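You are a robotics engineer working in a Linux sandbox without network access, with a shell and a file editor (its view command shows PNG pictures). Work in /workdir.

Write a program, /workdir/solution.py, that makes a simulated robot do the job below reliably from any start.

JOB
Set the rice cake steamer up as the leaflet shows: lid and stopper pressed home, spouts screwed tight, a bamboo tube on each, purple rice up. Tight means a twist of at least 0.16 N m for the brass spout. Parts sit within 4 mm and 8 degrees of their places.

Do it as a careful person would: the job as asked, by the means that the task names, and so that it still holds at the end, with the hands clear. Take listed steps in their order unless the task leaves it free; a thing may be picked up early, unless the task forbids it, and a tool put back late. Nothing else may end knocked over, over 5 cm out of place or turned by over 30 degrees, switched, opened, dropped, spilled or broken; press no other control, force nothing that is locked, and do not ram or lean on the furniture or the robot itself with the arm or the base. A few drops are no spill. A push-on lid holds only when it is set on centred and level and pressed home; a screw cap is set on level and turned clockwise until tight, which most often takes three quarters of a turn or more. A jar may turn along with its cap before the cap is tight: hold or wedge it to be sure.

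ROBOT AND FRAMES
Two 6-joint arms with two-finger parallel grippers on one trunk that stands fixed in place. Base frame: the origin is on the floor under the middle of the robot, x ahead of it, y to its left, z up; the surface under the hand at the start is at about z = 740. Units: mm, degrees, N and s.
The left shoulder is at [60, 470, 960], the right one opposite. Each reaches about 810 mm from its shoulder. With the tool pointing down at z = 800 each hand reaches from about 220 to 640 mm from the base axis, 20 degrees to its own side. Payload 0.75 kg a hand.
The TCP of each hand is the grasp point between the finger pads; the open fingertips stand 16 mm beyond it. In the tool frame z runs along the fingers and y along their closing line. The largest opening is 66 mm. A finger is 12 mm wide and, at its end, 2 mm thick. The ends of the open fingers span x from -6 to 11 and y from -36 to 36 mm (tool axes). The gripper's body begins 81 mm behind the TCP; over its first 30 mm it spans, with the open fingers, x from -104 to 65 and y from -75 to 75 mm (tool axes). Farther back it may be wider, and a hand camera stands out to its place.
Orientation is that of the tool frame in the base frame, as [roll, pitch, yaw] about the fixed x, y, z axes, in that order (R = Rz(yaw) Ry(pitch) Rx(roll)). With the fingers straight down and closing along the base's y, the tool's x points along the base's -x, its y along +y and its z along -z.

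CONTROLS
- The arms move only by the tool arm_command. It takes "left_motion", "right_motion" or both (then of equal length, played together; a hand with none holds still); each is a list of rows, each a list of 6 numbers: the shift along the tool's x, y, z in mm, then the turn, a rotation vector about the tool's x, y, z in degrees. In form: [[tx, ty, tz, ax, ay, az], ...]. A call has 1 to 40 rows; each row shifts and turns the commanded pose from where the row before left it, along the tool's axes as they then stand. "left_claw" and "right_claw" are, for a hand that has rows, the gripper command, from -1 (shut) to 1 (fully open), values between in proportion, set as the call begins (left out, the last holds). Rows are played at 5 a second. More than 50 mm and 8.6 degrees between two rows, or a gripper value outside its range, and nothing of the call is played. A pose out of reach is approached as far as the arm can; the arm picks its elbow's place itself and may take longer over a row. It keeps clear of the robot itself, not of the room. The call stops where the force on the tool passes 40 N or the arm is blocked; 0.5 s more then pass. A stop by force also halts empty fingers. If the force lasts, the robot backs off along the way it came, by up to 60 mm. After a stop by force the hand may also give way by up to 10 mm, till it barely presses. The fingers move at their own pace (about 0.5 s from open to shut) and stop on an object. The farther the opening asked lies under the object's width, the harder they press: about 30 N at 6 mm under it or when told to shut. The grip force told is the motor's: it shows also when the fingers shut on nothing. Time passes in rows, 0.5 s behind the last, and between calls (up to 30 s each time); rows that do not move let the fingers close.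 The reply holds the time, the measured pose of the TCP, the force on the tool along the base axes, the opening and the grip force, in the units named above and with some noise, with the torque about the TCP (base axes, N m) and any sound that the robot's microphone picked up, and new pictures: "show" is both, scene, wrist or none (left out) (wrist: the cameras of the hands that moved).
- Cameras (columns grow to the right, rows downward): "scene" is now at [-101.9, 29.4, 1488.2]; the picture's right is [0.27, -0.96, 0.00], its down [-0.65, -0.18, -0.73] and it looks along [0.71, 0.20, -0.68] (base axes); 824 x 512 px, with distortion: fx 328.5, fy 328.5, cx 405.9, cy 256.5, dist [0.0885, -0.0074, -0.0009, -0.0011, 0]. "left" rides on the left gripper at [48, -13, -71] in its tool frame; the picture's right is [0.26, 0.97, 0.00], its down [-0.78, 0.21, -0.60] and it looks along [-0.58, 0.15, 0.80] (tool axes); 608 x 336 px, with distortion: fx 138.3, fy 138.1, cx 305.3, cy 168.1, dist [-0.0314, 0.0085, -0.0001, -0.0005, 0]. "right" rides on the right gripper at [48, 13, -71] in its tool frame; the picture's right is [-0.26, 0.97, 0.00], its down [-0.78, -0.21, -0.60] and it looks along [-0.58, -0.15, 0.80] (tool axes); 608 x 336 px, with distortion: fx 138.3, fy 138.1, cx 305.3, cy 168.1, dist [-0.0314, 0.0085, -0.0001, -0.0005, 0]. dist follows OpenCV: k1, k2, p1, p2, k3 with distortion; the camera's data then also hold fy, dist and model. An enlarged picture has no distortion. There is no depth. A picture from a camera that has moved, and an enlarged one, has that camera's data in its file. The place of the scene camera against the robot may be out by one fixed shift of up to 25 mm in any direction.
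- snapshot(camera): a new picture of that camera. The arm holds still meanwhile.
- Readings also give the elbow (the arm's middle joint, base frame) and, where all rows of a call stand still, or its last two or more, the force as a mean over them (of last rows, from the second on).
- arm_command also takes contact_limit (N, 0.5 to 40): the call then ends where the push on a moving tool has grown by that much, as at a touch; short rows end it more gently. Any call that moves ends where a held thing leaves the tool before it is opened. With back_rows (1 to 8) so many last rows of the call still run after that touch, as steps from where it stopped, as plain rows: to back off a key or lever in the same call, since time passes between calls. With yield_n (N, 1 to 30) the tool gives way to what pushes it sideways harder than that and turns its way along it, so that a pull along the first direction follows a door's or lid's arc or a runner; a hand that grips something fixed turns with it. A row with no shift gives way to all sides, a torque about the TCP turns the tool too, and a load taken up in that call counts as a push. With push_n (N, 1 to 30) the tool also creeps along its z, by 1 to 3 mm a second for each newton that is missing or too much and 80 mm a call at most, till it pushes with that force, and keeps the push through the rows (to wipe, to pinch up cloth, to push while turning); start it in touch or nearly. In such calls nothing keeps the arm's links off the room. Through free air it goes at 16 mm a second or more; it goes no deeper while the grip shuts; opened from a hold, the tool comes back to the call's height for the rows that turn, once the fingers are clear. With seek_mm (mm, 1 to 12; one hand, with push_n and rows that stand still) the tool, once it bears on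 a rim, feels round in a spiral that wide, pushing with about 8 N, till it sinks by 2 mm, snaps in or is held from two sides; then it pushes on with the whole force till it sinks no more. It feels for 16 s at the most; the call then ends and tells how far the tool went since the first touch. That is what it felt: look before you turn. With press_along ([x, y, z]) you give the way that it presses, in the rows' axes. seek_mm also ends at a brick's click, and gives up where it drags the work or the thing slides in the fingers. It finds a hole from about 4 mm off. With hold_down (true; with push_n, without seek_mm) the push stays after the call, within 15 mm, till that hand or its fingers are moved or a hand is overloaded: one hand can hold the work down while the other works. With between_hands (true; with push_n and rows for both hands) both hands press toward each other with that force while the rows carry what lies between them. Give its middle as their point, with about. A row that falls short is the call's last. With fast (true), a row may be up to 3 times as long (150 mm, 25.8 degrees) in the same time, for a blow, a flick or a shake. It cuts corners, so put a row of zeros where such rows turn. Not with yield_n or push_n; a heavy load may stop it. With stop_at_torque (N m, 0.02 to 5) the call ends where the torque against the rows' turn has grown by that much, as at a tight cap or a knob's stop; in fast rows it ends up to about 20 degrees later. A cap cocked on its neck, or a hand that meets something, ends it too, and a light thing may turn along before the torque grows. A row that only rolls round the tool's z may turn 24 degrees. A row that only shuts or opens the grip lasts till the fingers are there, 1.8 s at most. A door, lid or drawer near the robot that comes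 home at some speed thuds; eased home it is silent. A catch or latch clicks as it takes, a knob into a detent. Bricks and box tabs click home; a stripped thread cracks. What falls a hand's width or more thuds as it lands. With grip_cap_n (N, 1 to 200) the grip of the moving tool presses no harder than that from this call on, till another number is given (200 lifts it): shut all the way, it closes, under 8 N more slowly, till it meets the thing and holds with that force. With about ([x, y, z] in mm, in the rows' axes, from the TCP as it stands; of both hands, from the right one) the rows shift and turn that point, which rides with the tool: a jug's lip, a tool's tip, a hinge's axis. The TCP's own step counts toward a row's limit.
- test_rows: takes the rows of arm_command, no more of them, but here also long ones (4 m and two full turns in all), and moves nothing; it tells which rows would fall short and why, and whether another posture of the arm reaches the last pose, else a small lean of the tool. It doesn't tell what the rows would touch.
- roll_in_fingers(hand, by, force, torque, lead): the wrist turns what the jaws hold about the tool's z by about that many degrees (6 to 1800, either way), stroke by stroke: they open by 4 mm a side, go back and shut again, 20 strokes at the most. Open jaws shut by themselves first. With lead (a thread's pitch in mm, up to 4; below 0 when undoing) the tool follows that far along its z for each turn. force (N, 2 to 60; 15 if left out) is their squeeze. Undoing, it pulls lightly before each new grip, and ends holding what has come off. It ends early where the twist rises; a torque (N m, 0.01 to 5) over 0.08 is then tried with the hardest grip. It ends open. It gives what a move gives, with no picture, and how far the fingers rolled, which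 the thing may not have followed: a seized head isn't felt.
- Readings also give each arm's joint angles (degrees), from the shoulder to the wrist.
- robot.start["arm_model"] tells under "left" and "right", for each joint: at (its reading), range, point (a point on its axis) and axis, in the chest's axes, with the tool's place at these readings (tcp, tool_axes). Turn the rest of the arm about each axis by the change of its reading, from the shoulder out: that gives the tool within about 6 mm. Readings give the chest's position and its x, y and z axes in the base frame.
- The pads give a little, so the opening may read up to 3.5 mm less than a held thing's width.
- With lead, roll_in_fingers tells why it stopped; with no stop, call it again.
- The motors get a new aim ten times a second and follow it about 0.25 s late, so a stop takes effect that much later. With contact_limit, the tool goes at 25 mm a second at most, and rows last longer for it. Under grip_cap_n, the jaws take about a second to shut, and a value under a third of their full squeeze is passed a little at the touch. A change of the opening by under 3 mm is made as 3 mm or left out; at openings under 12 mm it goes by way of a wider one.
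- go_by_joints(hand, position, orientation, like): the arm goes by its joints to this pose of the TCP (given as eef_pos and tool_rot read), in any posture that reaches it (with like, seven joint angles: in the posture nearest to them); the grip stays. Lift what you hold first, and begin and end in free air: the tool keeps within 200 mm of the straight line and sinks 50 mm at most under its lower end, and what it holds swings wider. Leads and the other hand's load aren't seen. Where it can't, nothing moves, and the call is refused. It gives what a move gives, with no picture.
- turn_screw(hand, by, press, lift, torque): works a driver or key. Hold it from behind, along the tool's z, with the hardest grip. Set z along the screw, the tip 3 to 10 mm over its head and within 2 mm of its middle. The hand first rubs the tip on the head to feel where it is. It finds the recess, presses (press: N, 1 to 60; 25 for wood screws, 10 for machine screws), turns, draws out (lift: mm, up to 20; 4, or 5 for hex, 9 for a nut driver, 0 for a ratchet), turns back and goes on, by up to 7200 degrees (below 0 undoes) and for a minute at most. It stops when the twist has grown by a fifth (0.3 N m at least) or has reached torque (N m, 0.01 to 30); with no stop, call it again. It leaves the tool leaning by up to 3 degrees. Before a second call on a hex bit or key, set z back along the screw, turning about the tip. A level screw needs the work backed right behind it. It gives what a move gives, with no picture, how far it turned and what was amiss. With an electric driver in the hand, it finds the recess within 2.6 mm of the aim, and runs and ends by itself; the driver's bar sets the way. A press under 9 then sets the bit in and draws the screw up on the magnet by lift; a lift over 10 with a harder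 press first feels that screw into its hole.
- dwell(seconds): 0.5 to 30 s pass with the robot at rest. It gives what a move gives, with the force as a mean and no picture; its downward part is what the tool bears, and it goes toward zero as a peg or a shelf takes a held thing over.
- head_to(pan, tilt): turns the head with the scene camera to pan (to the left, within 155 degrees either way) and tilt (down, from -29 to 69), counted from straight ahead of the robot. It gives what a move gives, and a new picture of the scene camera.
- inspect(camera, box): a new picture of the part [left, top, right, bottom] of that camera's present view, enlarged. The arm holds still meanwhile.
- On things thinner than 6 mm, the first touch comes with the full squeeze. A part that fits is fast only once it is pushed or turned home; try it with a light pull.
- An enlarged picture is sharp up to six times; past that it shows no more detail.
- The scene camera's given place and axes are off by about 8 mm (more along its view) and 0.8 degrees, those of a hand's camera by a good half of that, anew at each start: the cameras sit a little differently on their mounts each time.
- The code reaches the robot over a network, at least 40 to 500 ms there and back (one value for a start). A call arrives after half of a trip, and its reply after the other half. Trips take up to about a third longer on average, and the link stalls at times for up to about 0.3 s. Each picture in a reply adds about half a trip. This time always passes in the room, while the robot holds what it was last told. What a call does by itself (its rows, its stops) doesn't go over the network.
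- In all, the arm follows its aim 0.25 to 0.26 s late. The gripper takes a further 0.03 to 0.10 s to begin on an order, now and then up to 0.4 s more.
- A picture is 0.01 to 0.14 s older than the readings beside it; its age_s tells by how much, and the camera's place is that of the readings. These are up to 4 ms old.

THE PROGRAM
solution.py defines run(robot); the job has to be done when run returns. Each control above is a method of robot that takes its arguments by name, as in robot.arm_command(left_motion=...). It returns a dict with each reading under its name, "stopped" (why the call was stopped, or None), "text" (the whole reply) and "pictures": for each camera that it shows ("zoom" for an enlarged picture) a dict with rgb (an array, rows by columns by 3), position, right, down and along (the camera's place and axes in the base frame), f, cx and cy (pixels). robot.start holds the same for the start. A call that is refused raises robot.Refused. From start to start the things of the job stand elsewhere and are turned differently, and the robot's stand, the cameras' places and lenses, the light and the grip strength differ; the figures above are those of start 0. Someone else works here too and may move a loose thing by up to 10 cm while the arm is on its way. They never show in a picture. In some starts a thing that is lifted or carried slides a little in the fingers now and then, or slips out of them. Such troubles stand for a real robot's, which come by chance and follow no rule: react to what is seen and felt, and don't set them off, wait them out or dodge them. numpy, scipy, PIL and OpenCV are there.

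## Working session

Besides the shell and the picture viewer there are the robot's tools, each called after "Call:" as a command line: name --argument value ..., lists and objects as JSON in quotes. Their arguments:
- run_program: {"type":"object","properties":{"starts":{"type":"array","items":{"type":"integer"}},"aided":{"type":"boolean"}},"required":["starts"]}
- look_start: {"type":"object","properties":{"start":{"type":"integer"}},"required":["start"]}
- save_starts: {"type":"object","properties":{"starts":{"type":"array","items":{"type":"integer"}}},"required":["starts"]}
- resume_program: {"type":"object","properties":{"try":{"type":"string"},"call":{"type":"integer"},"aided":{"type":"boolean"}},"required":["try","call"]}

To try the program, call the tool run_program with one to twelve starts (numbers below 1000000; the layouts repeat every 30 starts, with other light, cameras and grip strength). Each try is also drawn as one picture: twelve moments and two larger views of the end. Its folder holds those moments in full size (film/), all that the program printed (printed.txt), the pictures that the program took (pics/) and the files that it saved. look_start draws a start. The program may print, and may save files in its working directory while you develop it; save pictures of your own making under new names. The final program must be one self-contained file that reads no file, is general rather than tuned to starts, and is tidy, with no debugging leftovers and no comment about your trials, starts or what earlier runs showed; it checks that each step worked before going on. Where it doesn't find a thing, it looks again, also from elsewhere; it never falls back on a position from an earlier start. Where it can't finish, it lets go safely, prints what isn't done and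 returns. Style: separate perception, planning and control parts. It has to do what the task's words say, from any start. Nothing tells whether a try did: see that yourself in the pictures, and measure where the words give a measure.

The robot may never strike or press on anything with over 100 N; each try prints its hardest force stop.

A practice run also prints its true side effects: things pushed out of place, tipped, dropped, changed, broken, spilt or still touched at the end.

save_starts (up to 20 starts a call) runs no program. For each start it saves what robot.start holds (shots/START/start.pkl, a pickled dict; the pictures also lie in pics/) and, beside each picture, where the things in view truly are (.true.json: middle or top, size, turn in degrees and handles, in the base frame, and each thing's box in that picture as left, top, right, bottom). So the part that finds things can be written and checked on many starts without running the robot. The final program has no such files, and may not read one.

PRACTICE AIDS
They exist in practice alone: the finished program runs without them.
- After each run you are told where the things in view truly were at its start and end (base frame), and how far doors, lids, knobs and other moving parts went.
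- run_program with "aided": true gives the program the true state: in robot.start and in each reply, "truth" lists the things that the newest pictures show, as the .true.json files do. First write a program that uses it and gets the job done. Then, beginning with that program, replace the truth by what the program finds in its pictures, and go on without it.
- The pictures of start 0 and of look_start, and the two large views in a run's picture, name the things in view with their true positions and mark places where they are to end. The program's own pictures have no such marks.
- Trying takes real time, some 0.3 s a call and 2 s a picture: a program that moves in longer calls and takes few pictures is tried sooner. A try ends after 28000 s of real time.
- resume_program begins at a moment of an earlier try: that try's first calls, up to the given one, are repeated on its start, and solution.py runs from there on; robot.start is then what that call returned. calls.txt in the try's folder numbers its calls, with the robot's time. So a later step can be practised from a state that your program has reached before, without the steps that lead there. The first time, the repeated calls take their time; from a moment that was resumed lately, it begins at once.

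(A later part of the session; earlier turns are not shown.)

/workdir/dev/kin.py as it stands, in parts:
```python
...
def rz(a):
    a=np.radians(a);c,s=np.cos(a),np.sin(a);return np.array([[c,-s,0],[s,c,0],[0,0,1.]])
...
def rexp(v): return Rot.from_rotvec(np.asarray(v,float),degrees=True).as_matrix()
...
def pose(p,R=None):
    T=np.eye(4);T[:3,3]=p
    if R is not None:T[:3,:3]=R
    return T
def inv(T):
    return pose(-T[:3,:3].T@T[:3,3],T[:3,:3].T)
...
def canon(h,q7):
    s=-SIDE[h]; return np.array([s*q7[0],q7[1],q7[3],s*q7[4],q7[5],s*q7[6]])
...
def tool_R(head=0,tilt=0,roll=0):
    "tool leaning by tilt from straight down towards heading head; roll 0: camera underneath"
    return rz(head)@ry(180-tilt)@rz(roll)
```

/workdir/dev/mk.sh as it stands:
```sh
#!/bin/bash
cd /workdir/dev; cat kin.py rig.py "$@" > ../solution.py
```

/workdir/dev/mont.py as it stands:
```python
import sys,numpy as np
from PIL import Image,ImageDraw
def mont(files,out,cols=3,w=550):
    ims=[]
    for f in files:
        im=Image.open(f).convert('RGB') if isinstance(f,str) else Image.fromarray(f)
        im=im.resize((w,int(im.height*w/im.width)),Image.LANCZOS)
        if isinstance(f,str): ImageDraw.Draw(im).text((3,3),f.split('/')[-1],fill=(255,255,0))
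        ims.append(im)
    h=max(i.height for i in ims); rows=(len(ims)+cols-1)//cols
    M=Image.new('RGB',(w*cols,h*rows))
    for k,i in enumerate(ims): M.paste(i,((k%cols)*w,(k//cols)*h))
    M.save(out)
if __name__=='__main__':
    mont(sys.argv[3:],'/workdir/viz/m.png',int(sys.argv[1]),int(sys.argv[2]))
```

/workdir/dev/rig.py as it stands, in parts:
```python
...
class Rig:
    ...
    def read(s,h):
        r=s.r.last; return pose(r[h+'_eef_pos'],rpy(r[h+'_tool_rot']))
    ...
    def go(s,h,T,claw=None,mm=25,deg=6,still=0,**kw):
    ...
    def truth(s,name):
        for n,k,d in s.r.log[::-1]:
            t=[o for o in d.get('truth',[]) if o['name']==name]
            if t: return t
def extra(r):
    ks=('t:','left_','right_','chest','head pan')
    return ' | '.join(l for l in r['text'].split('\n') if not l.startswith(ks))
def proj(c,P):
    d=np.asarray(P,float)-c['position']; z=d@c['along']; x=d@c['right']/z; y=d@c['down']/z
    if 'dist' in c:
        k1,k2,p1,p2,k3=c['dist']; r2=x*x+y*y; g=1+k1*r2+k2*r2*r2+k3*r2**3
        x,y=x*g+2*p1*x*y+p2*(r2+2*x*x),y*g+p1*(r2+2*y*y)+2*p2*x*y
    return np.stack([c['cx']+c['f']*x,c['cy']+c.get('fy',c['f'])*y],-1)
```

View /workdir/viz/m.png

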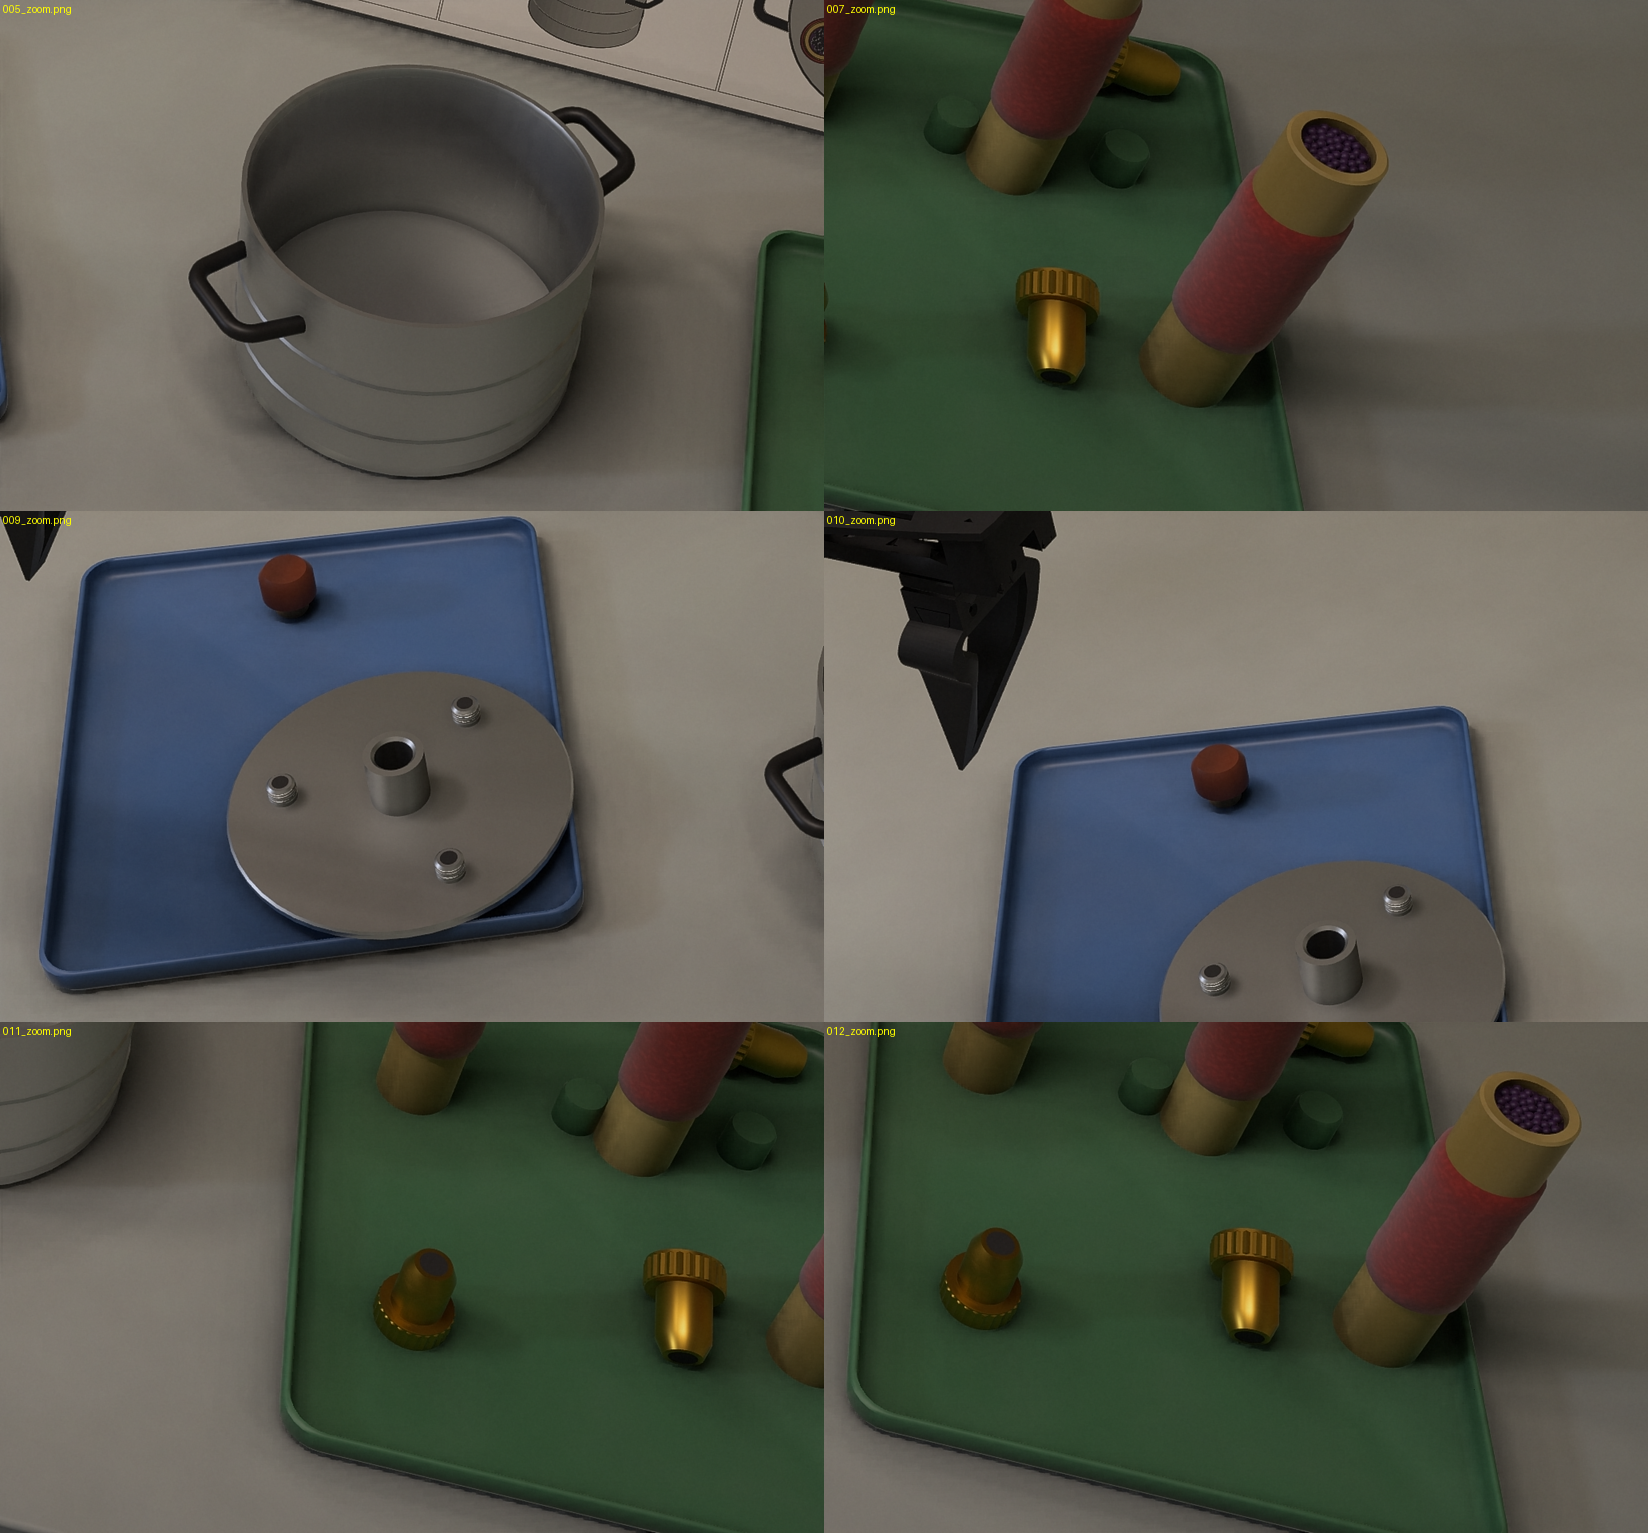

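```bash
cd /workdir/dev && cat > vis.py <<'EOF'
import cv2
class Frame:
    """A pose in a tree of poses; sigma (mm x3, degrees x3, own axes) says how far a fit may move it."""
    def __init__(s,T,parent=None,sigma=None):
        s.T=np.array(T,float); s.parent=parent; s.sigma=sigma
    def world(s): return s.T if s.parent is None else s.parent.world()@s.T
    def chain(s): return [s]+(s.parent.chain() if s.parent else [])
class View:
    def __init__(s,pic,frame=None):
        s.rgb=pic['rgb']; s.h,s.w=s.rgb.shape[:2]
        s.f=np.array([pic['f'],pic.get('fy',pic['f'])]); s.c=np.array([pic['cx'],pic['cy']]); s.dist=pic.get('dist')
        s.told=cam_pose(pic); s.frame=frame or Frame(s.told)
        s.img=cv2.GaussianBlur(np.log(s.rgb.astype(np.float32)+12),(0,0),0.9)
    def lens(s,Pc):
        z=np.maximum(Pc[...,2:],1e-3); n=Pc[...,:2]/z
        if s.dist is not None:
            k1,k2,p1,p2,k3=s.dist; x,y=n[...,0],n[...,1]; r2=np.minimum(x*x+y*y,9); g=1+r2*(k1+r2*(k2+r2*k3))
            n=np.stack([x*g+2*p1*x*y+p2*(r2+2*x*x),y*g+p1*(r2+2*y*y)+2*p2*x*y],-1)
        return n*s.f+s.c
    def project(s,P): return s.lens(apply(inv(s.frame.world()),P))
    def rays(s,uv):
        uv=np.asarray(uv,float); n=(uv-s.c)/s.f
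        for _ in range(12 if s.dist is not None else 0):
            n=n+(uv-s.lens(np.concatenate([n,np.ones_like(n[...,:1])],-1)))/s.f*0.7
        return np.concatenate([n,np.ones_like(n[...,:1])],-1)@s.frame.world()[:3,:3].T
    def on_plane(s,uv,z):
        d=s.rays(uv); e=s.frame.world()[:3,3]; return e+d*((z-e[2])/d[...,2:])
    def inside(s,uv,m=3): return (uv[...,0]>m)&(uv[...,1]>m)&(uv[...,0]<s.w-1-m)&(uv[...,1]<s.h-1-m)
def apply(T,P): return np.asarray(P,float)@T[:3,:3].T+T[:3,3]
def cam_pose(pic):
    U,_,V=np.linalg.svd(np.array([pic['right'],pic['down'],pic['along']],float).T)
    return pose(pic['position'],U@V)
class Body:
    def __init__(s,profile,rings,at=(0,0)):
        s.p=np.array(profile,float); s.rings=rings; s.at=np.array([*at,0.])
    def contour(s,eye,step):
        e=eye-s.at; P=[];D=[]
        for r,z in s.rings:
            a=np.linspace(0,2*np.pi,int(np.clip(2*np.pi*r/step,12,160)),endpoint=False); c,n=np.cos(a),np.sin(a)
            P.append(np.stack([r*c,r*n,z+0*a],1)); D.append(np.stack([-n,c,0*a],1))
        rho,phi=np.hypot(e[0],e[1]),np.arctan2(e[1],e[0])
        for (r0,z0),(r1,z1) in zip(s.p[:-1],s.p[1:]):
            dr,dz=r1-r0,z1-z0; L=np.hypot(dr,dz)
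            if dz<1e-6 or L<step: continue
            k=(dz*r0-dr*(z0-e[2]))/(dz*rho+1e-9)
            if abs(k)>0.98: continue
            m=int(min(L/step,40)); t=(np.arange(m)+0.5)[:,None]/m
            for a in phi+np.arccos(k)*np.array([1,-1]):
                u=np.array([np.cos(a),np.sin(a),0]); d=u*dr+[0,0,dz]
                P.append(u*r0+[0,0,z0]+t*d); D.append(np.tile(d/L,(m,1)))
        if not P: return np.zeros((0,3)),np.zeros((0,3))
        return np.vstack(P)+s.at,np.vstack(D)
    def hides(s,P,eye,grow):
        P=P-s.at; d=eye-s.at-P; d[:,2][np.abs(d[:,2])<1e-6]=1e-6
        out=np.zeros(len(P),bool); t0=0.7/np.linalg.norm(d,axis=1)
        for (r0,z0),(r1,z1) in zip(s.p[:-1],s.p[1:]):
            if z1-z0<1e-6: continue
            ta,tb=(z0-P[:,2])/d[:,2],(z1-P[:,2])/d[:,2]
            lo,hi=np.maximum(np.minimum(ta,tb),t0),np.minimum(np.maximum(ta,tb),1)
            k=(r1-r0)/(z1-z0); ra=r0+grow+k*(P[:,2]-z0); rb=k*d[:,2]
            A=d[:,0]**2+d[:,1]**2-rb**2; B=P[:,0]*d[:,0]+P[:,1]*d[:,1]-ra*rb; C=P[:,0]**2+P[:,1]**2-ra**2
            tm=np.clip(-B/np.where(np.abs(A)<1e-9,1e-9,A),lo,hi)
            out|=(lo<hi)&(np.min([t*(A*t+2*B)+C for t in (lo,hi,tm)],0)<0)
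        return out
class Thing(Frame):
    def __init__(s,shape,T,parent=None,sigma=None):
        super().__init__(T,parent,sigma); s.shape=shape
    def hides(s,P,eye,grow=1.0):
        W=inv(s.world()); P,eye=apply(W,P),apply(W,eye)
        return np.any([b.hides(P,eye,grow) for b in s.shape],0)
    def contour(s,view,others=(),px=4):
        W=s.world(); eye=view.frame.world()[:3,3]; e=apply(inv(W),eye)
        step=px*np.linalg.norm(e)/view.f[0]
        P,D=map(np.vstack,zip(*[b.contour(e,step) for b in s.shape]))
        P,D=apply(W,P),D@W[:3,:3].T
        ok=view.inside(view.project(P))&(apply(inv(view.frame.world()),P)[:,2]>10); P,D=P[ok],D[ok]
        ok=~s.hides(P,eye,-0.05)
        for o in others:
            if o is not s: ok&=~o.hides(P,eye)
        return P[ok],D[ok]
def normals(view,P,D):
    uv=view.project(P); t=view.project(P+0.05*D)-uv; t/=np.linalg.norm(t,axis=1,keepdims=True)+1e-12
    return uv,t,np.stack([-t[:,1],t[:,0]],1)
def edges(view,uv,t,n,reach,keep=4):
    """Strongest edges along each normal: their offsets (px) and strengths (0..1)."""
    s=np.arange(-reach-1.5,reach+1.6,0.5)
    g=0
    for k in (-1.5,0,1.5):
        xy=(uv[:,None]+k*t[:,None]+s[None,:,None]*n[:,None]).astype(np.float32)
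        g=g+cv2.remap(view.img,xy[...,0],xy[...,1],cv2.INTER_CUBIC,borderMode=cv2.BORDER_REPLICATE)/3
    m=np.linalg.norm(g[:,2:]-g[:,:-2],axis=2); s=s[2:-2]
    a,b,c=m[:,:-2],m[:,1:-1],m[:,2:]
    pk=np.where((b>a)&(b>=c),b,0); off=s+0.25*(a-c)/np.minimum(a-2*b+c,-1e-9)
    i=np.argsort(-pk,1)[:,:keep]; pk=np.take_along_axis(pk,i,1); off=np.take_along_axis(off,i,1)
    return np.where(pk>0,off,0),pk**2/(pk**2+0.07**2)
def fit(pairs,free,others=(),scales=(8,5,3,2,1.2,0.8,0.8)):
    col={id(f):6*i for i,f in enumerate(free)}; N=6*len(free)
    prior=np.concatenate([1/np.maximum(np.array(f.sigma,float),1e-3)**2 for f in free]); moved=np.zeros(N)
    for sc in scales:
        Js,offs,ws,own=[],[],[],[]
        for k,(view,thing) in enumerate(pairs):
            P,D=thing.contour(view,others)
            if len(P)==0: continue
            uv,t,n=normals(view,P,D); off,w=edges(view,uv,t,n,int(2.5*sc+1))
            G=np.stack([((view.project(P+0.05*e)-uv)*n).sum(1)/0.05 for e in np.eye(3)],1)
            J=np.zeros((len(P),N))
            for sign,leaf in ((1,thing),(-1,view.frame)):
                for f in leaf.chain():
                    if id(f) in col:
                        W=f.world(); c=col[id(f)]
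                        J[:,c:c+3]+=sign*G@W[:3,:3]; J[:,c+3:c+6]+=sign*np.radians(np.cross(P-W[:3,3],G)@W[:3,:3])
            Js.append(J);offs.append(off);ws.append(w);own.append(np.full(len(P),k))
        if not Js: return np.zeros(len(pairs))
        J,off,w,own=np.vstack(Js),np.vstack(offs),np.vstack(ws),np.concatenate(own); x=np.zeros(N)
        for _ in range(8):
            p=w*np.exp(-0.5*((off-(J@x)[:,None])/sc)**2); tot=p.sum(1); aim=(p*off).sum(1)/(tot+1e-9); k=tot/(tot+0.15)/(4*sc*sc)
            H=J.T@(J*k[:,None])+np.diag(prior)
            x=np.linalg.solve(H,J.T@(k*aim)-prior*moved)
        moved+=x
        for f in free:
            d=x[col[id(f)]:][:6]; f.T=f.T@pose(d[:3],rexp(d[3:]))
    hit=(w*np.exp(-0.5*((off-(J@x)[:,None])/1.0)**2)).max(1)
    return np.array([hit[own==k].mean() if np.any(own==k) else 0 for k in range(len(pairs))])
EOF
cat > dv.py <<'EOF'
import json,glob,pickle,sys,os
from PIL import Image
sys.path.insert(0,'/workdir/dev')
from mont import mont
np.set_printoptions(precision=2,suppress=True,linewidth=200)
def loadpic(f):
    d=json.load(open(f[:-4]+'.json')); d={k:(np.array(v) if isinstance(v,list) else v) for k,v in d.items()}
    d['rgb']=np.array(Image.open(f).convert('RGB')); d['file']=f; return d
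def loadlog(run):
    L=[]
    with open(run+'/log.pkl','rb') as f:
        while True:
            try: L.append(pickle.load(f))
            except EOFError: break
    files=sorted(glob.glob(run+'/pics/*.png')); k=0; last=None
    for n,kw,d in L:
        if 'left_eef_pos' in d: last=d
        d['state']=last
        names=list(d['pictures'])
        grp=files[k:k+len(names)]; k+=len(names)
        for nm in names:
            d['pictures'][nm]['file']=[f for f in grp if f.endswith(nm+'.png')][0]
    return L
def draw(view,things,others=(),z=2,gain=1.0,crop=None):
    im=cv2.resize(np.clip(view.rgb*gain,0,255).astype(np.uint8),None,fx=z,fy=z,interpolation=cv2.INTER_CUBIC); U=[]
    for t in things:
        P,D=t.contour(view,others)
        uv=view.project(P); U.append(uv)
        for u,v in uv: im[int((v+.5)*z),int((u+.5)*z)]=(0,255,255) if z>=1 else 0; cv2.circle(im,(int((u+.5)*z),int((v+.5)*z)),1 if z>1 else 0,(0,255,255),-1)
    if crop is not None:
        U=np.vstack(U)*z; a=np.maximum(U.min(0)-crop,0).astype(int); b=(U.max(0)+crop).astype(int); im=im[a[1]:b[1],a[0]:b[0]]
    return im
EOF
cat > a1.py <<'EOF'
for f in ('kin','vis','dv'): exec(open(f'/workdir/dev/{f}.py').read())
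def lid_shape(zt=14,rs=55,zs=24,rn=13,rb=9,th=2.5,yaw=0):
    return [Body([(73,0),(73,zt-th),(81,zt-th),(81,zt),(rn,zt),(rn,40)],[(81,zt),(81,zt-th),(rn,zt),(rn,40),(rb,40)])]+[Body([(6.5,zt),(6.5,zs)],[(3.5,zs)],at=rs*rz(yaw+a)[:2,0]) for a in (0,120,240)]
R='/workdir/runs/003_start0/pics/'
ims=[]
for f in ['009_zoom','021_zoom','029_zoom','018_left']:
    v=View(loadpic(R+f+'.png'))
    t=Thing(lid_shape(yaw=90),pose([459,338,745],rz(16)))
    ims.append(draw(v,[t]))
mont(ims,'/workdir/viz/m.png',2,800)
EOF
python3 a1.py
```

```text
(no output)
```

View /workdir/viz/m.png

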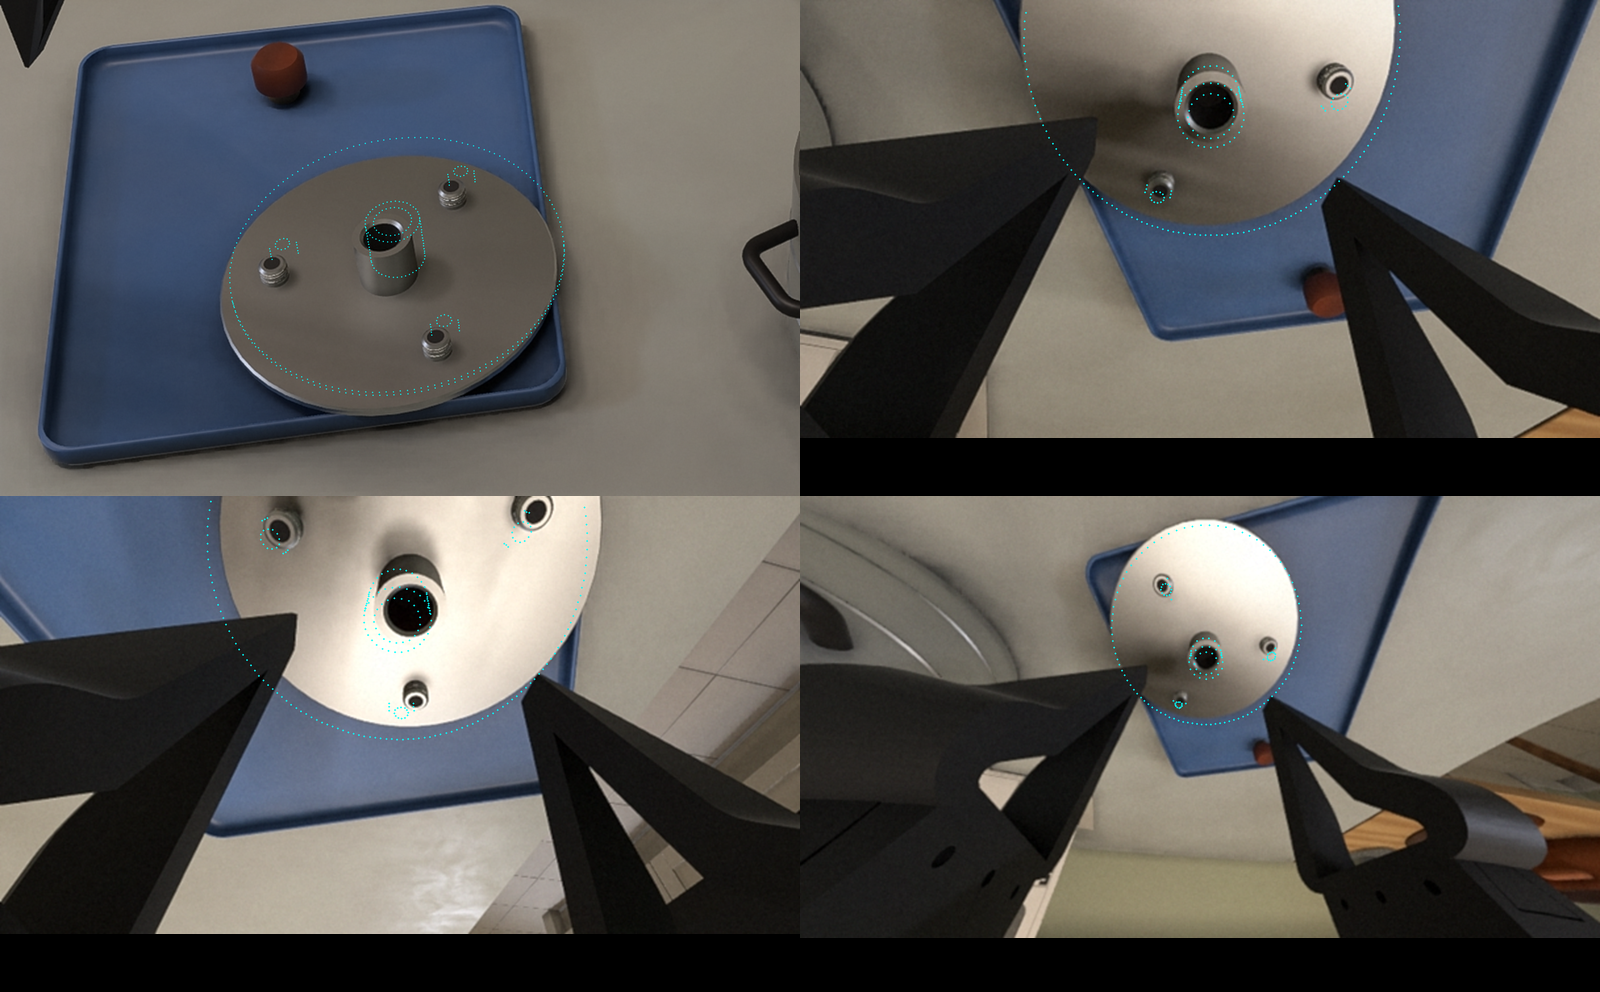

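```bash
cd /workdir/dev && cat > e2.py <<'EOF'
def look(g,cam,P,rad):
    c=g.r.snapshot(camera=cam)['pictures'][cam]
    u,v=proj(c,P); s=c['f']*rad/((np.array(P)-c['position'])@c['along'])
    H,W=c['rgb'].shape[:2]; s=max(s,H/12)
    b=[max(0,u-s*W/H),max(0,v-s),min(W,u+s*W/H),min(H,v+s)]
    return g.r.inspect(camera=cam,box=[float(x) for x in b])
def run(robot):
    g=Rig(robot); r=g.r
    tr=robot.start['truth']
    get=lambda n:[np.array(o['centre']) for o in tr if o['name']==n]
    lid,=get('steamer lid'); cork,=get('cork stopper'); sp=get('brass spout'); tb=get('bamboo tube'); bo,=get('steamer boiler')
    g.go('right',pose([330,-250,1030],tool_R()))
    g.go('left',pose([330,420,1030],tool_R()))
    # cork and lid from low
    R=tool_R(head=-10,tilt=45)
    g.go('left',pose(cork+[-45,10,110],R),still=3)
    g.go('left',pose(cork+[-20,5,25],R),still=3); look(g,'left',cork,40); look(g,'left',lid,90); look(g,'scene',g.read('left')[:3,3]+[-50,0,50],150)
    g.go('left',pose(cork+[-45,10,110],R),still=3)
    R=tool_R(head=-20,tilt=50)
    g.go('left',pose(lid+[-90,30,110],R),still=3)
    g.go('left',pose(lid+[-90,30,30],R),still=3); look(g,'left',lid,60);look(g,'left',bo,110)
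    g.go('left',pose(lid+[-90,30,130],R),still=3)
    g.go('left',pose(lid+[0,0,100],tool_R()),still=3)
    g.go('left',pose(lid+[0,0,12],tool_R()),still=5,mm=12); look(g,'left',lid,90)
    g.go('left',g.cmd['left'],claw=-1,still=5); look(g,'left',lid,90)
    g.go('left',pose(lid+[0,0,150],tool_R()),still=5,mm=12); look(g,'left',g.read('left')[:3,3],90)
    print(g.truth('steamer lid'))
    g.go('left',pose([400,100,1000],tool_R()),still=5)
    R=tool_R(head=70,tilt=60)
    g.go('right',pose([340,-80,990],R),still=3)
    look(g,'right',[400,100,990],60); look(g,'right',[400,100,1080],140)
    look(g,'scene',[400,100,1080],150)
    g.go('left',pose([400,100,1000],tool_R(roll=90)),still=5)
    look(g,'right',[400,100,990],60); look(g,'right',[400,100,1080],140)
    look(g,'scene',[400,100,1080],150)
    print(g.truth('steamer lid'))
    g.go('left',pose([400,250,1000],tool_R(roll=0)),still=5)
    R=tool_R(head=45,tilt=45)
    g.go('right',pose(sp[0]+[-50,-50,200],R),still=3)
    g.go('right',pose(sp[0]+[-40,-30,100],R),still=3)
    g.go('right',pose(sp[0]+[-30,-20,25],R),still=3)
    look(g,'right',sp[0],35); look(g,'right',tb[0],90); look(g,'right',tb[2],90); look(g,'right',bo,110)
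    g.go('right',pose(sp[0]+[-40,-30,100],R),still=3)
    look(g,'right',sp[0],35); look(g,'right',tb[0],90)
    g.go('right',pose(sp[0]+[-50,-50,200],R),still=3)
    g.go('right',pose(tb[2]+[0,0,110],tool_R()),still=3)
    look(g,'right',tb[2]+[0,0,75],35);look(g,'right',sp[1],35)
    r.head_to(pan=-30,tilt=45)
EOF
./mk.sh e2.py
```

```text
(no output)
```

Call:
run_program --starts '[0]' --aided true

```text
start 0: the program crashed; ended at 12 s after 8 calls; force stops 0; side effects: none; picture: runs/004_start0/film.png
truly, at the start (base frame, mm): steamer boiler middle [518.0, 73.0, 792.0], turned -46.0 degrees; bamboo tube middle [550.0, -135.0, 819.0], turned 90.0 degrees; bamboo tube middle [452.0, -292.0, 819.0], turned -22.0 degrees; bamboo tube middle [541.0, -229.0, 819.0], turned 79.0 degrees; steamer lid middle [459.0, 338.0, 765.0], turned 16.0 degrees; cork stopper middle [571.0, 446.0, 758.0], turned 57.0 degrees; brass spout middle [425.0, -135.0, 764.0], turned 90.0 degrees; brass spout middle [449.0, -240.0, 757.0], turned 178.0 degrees; brass spout middle [604.0, -282.0, 757.0], turned -92.0 degrees; green tray middle [490.0, -205.0, 751.0], turned -90.0 degrees; blue tray middle [494.0, 399.0, 747.0], turned -66.0 degrees
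truly, at the end (base frame, mm): steamer boiler middle [518.0, 73.0, 792.0], turned -46.0 degrees; bamboo tube middle [550.0, -135.0, 819.0], turned 90.0 degrees; bamboo tube middle [452.0, -292.0, 819.0], turned -22.0 degrees; bamboo tube middle [541.0, -229.0, 819.0], turned 79.0 degrees; steamer lid middle [459.0, 338.0, 765.0], turned 16.0 degrees; cork stopper middle [571.0, 446.0, 758.0], turned 57.0 degrees; brass spout middle [425.0, -135.0, 764.0], turned 90.0 degrees; brass spout middle [449.0, -240.0, 757.0], turned 178.0 degrees; brass spout middle [604.0, -282.0, 757.0], turned -92.0 degrees; blue tray middle [494.0, 399.0, 747.0], turned -66.0 degrees; green tray middle [490.0, -205.0, 751.0], turned -90.0 degrees
1 r t1.2 [ 334.9 -251.9 1026. ] err [ 4.9 -1.9 -4. ] [-0.7  0.8 -0.1] F [2.0, 1.9, 0.3] T [-0.05, 0.06, -0.01] gap 66.0 0.1  right joints allow a turn about the tool's z of: [130.0, -210.0]
2 l t4.5 [ 333.5  421.1 1026.2] err [ 3.5  1.1 -3.8] [-0.4  0.9  0. ] F [3.2, -0.9, 1.0] T [0.06, 0.09, -0.02] gap 66.0 0.0  left joints allow a turn about the tool's z of: [180.0, -160.0]
3 l t8.3 [522.5 452.9 867.6] err [-3.5 -3.1 -0.4] [-0.9  0.3  0.1] F [-2.6, -0.1, 0.9] T [0.08, 0.07, 0.06] gap 66.0 0.1  left joints allow a turn about the tool's z of: [60.0, -300.0]
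4 l t10.4 [548.1 450.3 784.1] err [-2.9 -0.7  1.1] [-0.9  0.7  0.3] F [-2.1, 0.4, 2.6] T [0.03, 0.07, 0.03] gap 66.0 0.2  left joints allow a turn about the tool's z of: [10.0, -330.0]
Traceback (most recent call last):
  File "solution.py", line 120, in run
    g.go('left',pose(cork+[-20,5,25],R),still=3); look(g,'left',cork,40); look(g,'left',lid,90); look(g,'scene',g.read('left')[:3,3]+[-50,0,50],150)
                                                                          ~~~~^^^^^^^^^^^^^^^^^
  File "solution.py", line 109, in look
    return g.r.inspect(camera=cam,box=[float(x) for x in b])
           ~~~~~~~~~~~^^^^^^^^^^^^^^^^^^^^^^^^^^^^^^^^^^^^^^
  File "solution.py", line 63, in f
    r=getattr(s.r,n)(**kw); s.add(n,kw,r)
Refused: -10271005.092337448 is not a number from 0 to 608
```

```bash
cd /workdir/dev && python3 - <<'EOF'
s=open('e2.py').read()
s=s.replace("    b=[max","    if not(0<u<W and 0<v<H and (np.array(P)-c['position'])@c['along']>0): return\n    b=[max")
open('e2.py','w').write(s)
s=open('rig.py').read()
s=s.replace("'chest','head pan')","'chest','head pan','left joints','right joints')")
open('rig.py','w').write(s)
EOF
./mk.sh e2.py
```

```text
(no output)
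```

Call:
run_program --starts '[0]' --aided true

```text
start 0: the program ran to its end; ended at 77 s after 66 calls; force stops 0; side effects: none; picture: runs/005_start0/film.png
truly, at the start (base frame, mm): steamer boiler middle [518.0, 73.0, 792.0], turned -46.0 degrees; bamboo tube middle [550.0, -135.0, 819.0], turned 90.0 degrees; bamboo tube middle [452.0, -292.0, 819.0], turned -22.0 degrees; bamboo tube middle [541.0, -229.0, 819.0], turned 79.0 degrees; steamer lid middle [459.0, 338.0, 765.0], turned 16.0 degrees; cork stopper middle [571.0, 446.0, 758.0], turned 57.0 degrees; brass spout middle [425.0, -135.0, 764.0], turned 90.0 degrees; brass spout middle [449.0, -240.0, 757.0], turned 178.0 degrees; brass spout middle [604.0, -282.0, 757.0], turned -92.0 degrees; green tray middle [490.0, -205.0, 751.0], turned -90.0 degrees; blue tray middle [494.0, 399.0, 747.0], turned -66.0 degrees
truly, at the end (base frame, mm): steamer boiler middle [518.0, 73.0, 792.0], turned -46.0 degrees; bamboo tube middle [550.0, -135.0, 819.0], turned 90.0 degrees; bamboo tube middle [452.0, -292.0, 819.0], turned -22.0 degrees; bamboo tube middle [541.0, -229.0, 819.0], turned 79.0 degrees; steamer lid middle [459.0, 338.0, 765.0], turned 16.0 degrees; cork stopper middle [571.0, 446.0, 758.0], turned 57.0 degrees; brass spout middle [425.0, -135.0, 764.0], turned 90.0 degrees; brass spout middle [449.0, -240.0, 757.0], turned 178.0 degrees; brass spout middle [604.0, -282.0, 757.0], turned -92.0 degrees; green tray middle [490.0, -205.0, 751.0], turned -90.0 degrees; blue tray middle [494.0, 399.0, 747.0], turned -66.0 degrees; leaflet middle [815.0, -19.0, 873.0], turned -97.0 degrees
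.4, -1.3] T [-0.09, -0.02, -0.07] gap 66.0 0.0  left hand out of reach, approached as far as the arm can: row 1 (row 1: the arm can't take that pose from this posture; short by 8.0 mm and 4.0 degrees)
19 l t26.2 [431.8 347.2 868.5] err [-27.2   9.2  91.5] [-10.1 -47.5 -17.7] F [-2.3, 1.1, 1.3] T [0.04, 0.1, 0.02] gap 66.0 0.0  
22 l t29.2 [432.6 345.6 869.1] err [-26.4   7.6  92.1] [-10.1 -47.7 -17.7] F [-1.1, 0.4, 0.4] T [0.05, 0.12, 0.01] gap 0.0 22.3  
25 l t34.0 [339.3 382.4 958.6] err [-119.7   44.4   43.6] [-10.2 -47.8 -18. ] F [2.6, -1.0, -1.1] T [0.02, -0.09, 0.02] gap 0.0 22.3  
[{'name': 'steamer lid', 'centre': [459.0, 338.0, 765.0], 'size': [162.0, 162.0, 40.0], 'yaw': 16.0, 'tilt': 1, 'foot_top_z': [743.0, 787.0]}]
28 l t38.6 [162.3 199.  975.5] err [-237.7   99.   -24.5] [ -9.6 -48.3 -18.1] F [1.1, 1.9, -1.6] T [-0.02, 0.04, -0.12] gap 0.0 22.4  
29 r t42.9 [341.2 -79.7 996.9] err [1.2 0.3 6.9] [ 0.3 -0.9 -0. ] F [-0.5, 0.6, 1.2] T [-0.06, -0.05, -0.13] gap 66.0 0.0  
36 l t49.6 [161.7 197.4 977.1] err [-238.3   97.4  -22.9] [ -9.7 -48.4 -18. ] F [0.3, 0.9, 0.1] T [-0.02, 0.02, -0.03] gap 0.0 22.6  
[{'name': 'steamer lid', 'centre': [459.0, 338.0, 765.0], 'size': [162.0, 162.0, 40.0], 'yaw': 16.0, 'tilt': 1, 'foot_top_z': [743.0, 787.0]}]
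43 l t56.2 [212.6 335.7 974.8] err [-187.4   85.7  -25.2] [-10.  -48.4 -18.2] F [0.5, -2.6, 0.3] T [-0.01, -0.07, -0.03] gap 0.0 22.2  
44 r t58.5 [ 376.  -183.4  959.8] err [ 1.   1.6 -4.2] [-0.6  0.2  0. ] F [2.9, 2.5, -1.1] T [0.05, -0.04, -0.02] gap 66.0 0.2  
45 r t60.5 [ 382.6 -170.3  908.4] err [-2.4 -5.3 44.4] [-0.4 -0.6 -0.2] F [0.7, 0.1, 1.6] T [-0.01, 0.09, 0.04] gap 66.0 0.0  right hand out of reach, approached as far as the arm can: row 4 (row 4: the arm can't take that pose from this posture; short by 17.0 mm and 0.0 degrees)
46 r t61.4 [ 383.2 -170.8  904.2] err [-11.8 -15.8 115.2] [-0.6 -0.5 -0.5] F [0.5, -0.3, 1.4] T [-0.04, 0.08, 0.08] gap 66.0 0.0  right hand out of reach, approached as far as the arm can: row 1 (row 1: the arm can't take that pose from this posture; short by 16.0 mm and 0.0 degrees)
55 r t66.3 [ 371.  -181.2  962.3] err [-14.  -16.2  98.3] [-2.2  0.8 -0.4] F [0.4, 0.2, -1.5] T [0.06, -0.13, 0.01] gap 66.0 0.1  
60 r t69.9 [ 360.2 -197.7 1064.6] err [-14.8 -12.7 100.6] [-2.   0.8 -0.3] F [1.3, 0.4, -2.1] T [0.08, -0.06, 0.0] gap 66.0 0.0  
61 r t73.4 [ 527.7 -243.7 1042.5] err [-13.3 -14.7 113.5] [-0.9 -0.2 -0.1] F [-2.3, -1.5, -0.2] T [-0.01, -0.03, 0.02] gap 66.0 0.3
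```

```bash
cd /workdir/dev; cut -c1-420 ../runs/005_start0/printed.txt | head -12; python3 - <<'EOF'
for f in ('kin','vis','dv'): exec(open(f'/workdir/dev/{f}.py').read())
L=loadlog('/workdir/runs/005_start0')
for i,(n,kw,d) in enumerate(L):
    if n=='arm_command':
        h='left' if 'left_motion' in kw else 'right'
        print(i,h,canon(h,d[h+'_joint angles']),d[h+'_eef_pos'])
EOF
```

```text
1 r t1.3 [ 334.6 -251.6 1025.7] err [ 4.6 -1.6 -4.3] [-0.6  0.7 -0.1] F [2.0, 2.0, 0.2] T [-0.04, 0.06, -0.01] gap 66.0 0.1  
2 l t4.6 [ 333.5  420.9 1025.8] err [ 3.5  0.9 -4.2] [-0.4  0.8  0.1] F [3.2, -1.0, 0.9] T [0.07, 0.09, -0.02] gap 66.0 0.0  
3 l t8.4 [523.4 452.8 867.9] err [-2.6 -3.2 -0.1] [-0.7  0.2 -0. ] F [-2.5, -0.1, 0.9] T [0.08, 0.07, 0.06] gap 66.0 0.1  
4 l t10.5 [548.3 450.4 783.9] err [-2.7 -0.6  0.9] [-0.7  0.4  0.2] F [-2.8, 0.4, 2.0] T [0.04, 0.11, -0.01] gap 66.0 0.1  
10 l t14.2 [525.8 453.3 858.9] err [-0.2 -2.7 -9.1] [-1.   1.  -0.4] F [3.0, 0.8, -1.4] T [-0.05, -0.04, -0.02] gap 66.0 0.0  
11 l t17.2 [370.1 367.8 873.2] err [ 1.1 -0.2 -1.8] [-0.4  0.5  0.3] F [2.1, 0.0, -0.7] T [0.04, 0.09, -0.01] gap 66.0 0.0  
12 l t18.5 [371.8 366.8 830. ] err [ 2.8 -1.2 35. ] [-1.4  0.2 -0.5] F [-0.4, -1.3, 1.4] T [0.01, 0.05, 0.02] gap 66.0 0.1  left hand out of reach, approached as far as the arm can: row 3 (row 3: joint 6 at its end (1 is at the shoulder); short by 11.0 mm and 1.0 degrees)
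17 l t22.0 [366.5 370.6 918.4] err [-2.5  2.6 23.4] [-1.2  1.7 -0.5] F [0.2, 1.4, -0.9] T [-0.09, -0.02, -0.03] gap 66.0 0.0  
18 l t22.9 [369.4 370.5 921.3] err [-89.6  32.5  56.3] [-10.4 -47.5 -17.6] F [-1.4, 1.4, -1.3] T [-0.09, -0.02, -0.07] gap 66.0 0.0  left hand out of reach, approached as far as the arm can: row 1 (row 1: the arm can't take that pose from this posture; short by 8.0 mm and 4.0 degrees)
19 l t26.2 [431.8 347.2 868.5] err [-27.2   9.2  91.5] [-10.1 -47.5 -17.7] F [-2.3, 1.1, 1.3] T [0.04, 0.1, 0.02] gap 66.0 0.0  
22 l t29.2 [432.6 345.6 869.1] err [-26.4   7.6  92.1] [-10.1 -47.7 -17.7] F [-1.1, 0.4, 0.4] T [0.05, 0.12, 0.01] gap 0.0 22.3  
25 l t34.0 [339.3 382.4 958.6] err [-119.7   44.4   43.6] [-10.2 -47.8 -18. ] F [2.6, -1.0, -1.1] T [0.02, -0.09, 0.02] gap 0.0 22.3  
1 right [38.5 -0.7 97.4  0.  84.2 38.5] [334.6, -251.6, 1025.7]
2 left [ -9.8 -14.4 112.   -0.5  83.1  -9.8] [333.5, 420.9, 1025.8]
3 left [   1.6   13.8  125.6 -112.3    9.4  120.5] [523.4, 452.8, 867.9]
4 left [   1.    30.6  120.3 -151.    16.9  159.2] [548.3, 450.4, 783.9]
10 left [   1.9   15.6  124.7 -111.3   10.   119.8] [525.8, 453.3, 858.9]
11 left [ -16.5   -5.9  156.7 -171.8   20.4  174.1] [370.1, 367.8, 873.2]
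12 left [ -15.4    8.2  157.6 -171.8   36.2  175.6] [371.8, 366.8, 830.0]
17 left [ -14.4  -18.4  153.8 -123.9    6.9  126.8] [366.5, 370.6, 918.4]
18 left [ -14.5  -18.5  152.7 -113.     5.8  115. ] [369.4, 370.5, 921.3]
19 left [ -16.4    4.3  143.3 -166.6   16.3  168. ] [431.8, 347.2, 868.5]
22 left [ -16.7    4.4  143.2 -167.5   16.4  168.6] [432.6, 345.6, 869.1]
25 left [-13.  -33.2 153.9 -30.7  12.7  33.4] [339.3, 382.4, 958.6]
28 left [-100.   -17.8  139.4   56.8   62.2 -110.7] [162.3, 199.0, 975.5]
29 right [  45.9    1.1  122.    94.    20.5 -107.3] [341.2, -79.7, 996.9]
36 left [-100.2  -17.6  138.9   56.8   62.6  -20.6] [161.7, 197.4, 977.1]
43 left [-81.6 -54.5 159.5  50.8  57.9 -83.8] [212.6, 335.7, 974.8]
44 right [ 40.9  -4.8 127.4  11.7  13.3 -14.5] [376.0, -183.4, 959.8]
45 right [ 42.3   4.  129.3  40.2   2.  -42.5] [382.6, -170.3, 908.4]
46 right [ 42.3   4.7 129.3  42.3   1.6 -44.5] [383.2, -170.8, 904.2]
55 right [ 42.6  -5.2 126.4   2.5  15.9  -4.5] [371.0, -181.2, 962.3]
60 right [ 41.4 -16.  116.4   2.7  36.7  -5.3] [360.2, -197.7, 1064.6]
61 right [ 26.2  38.   36.1  -0.9 106.2  26. ] [527.7, -243.7, 1042.5]
```

```bash
cd /workdir; ls runs/005_start0/pics/*zoom.png | wc -l; python3 dev/mont.py 3 600 $(ls runs/005_start0/pics/*zoom.png | sed -n '1,4p;8,18p')
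```

```text
21
```

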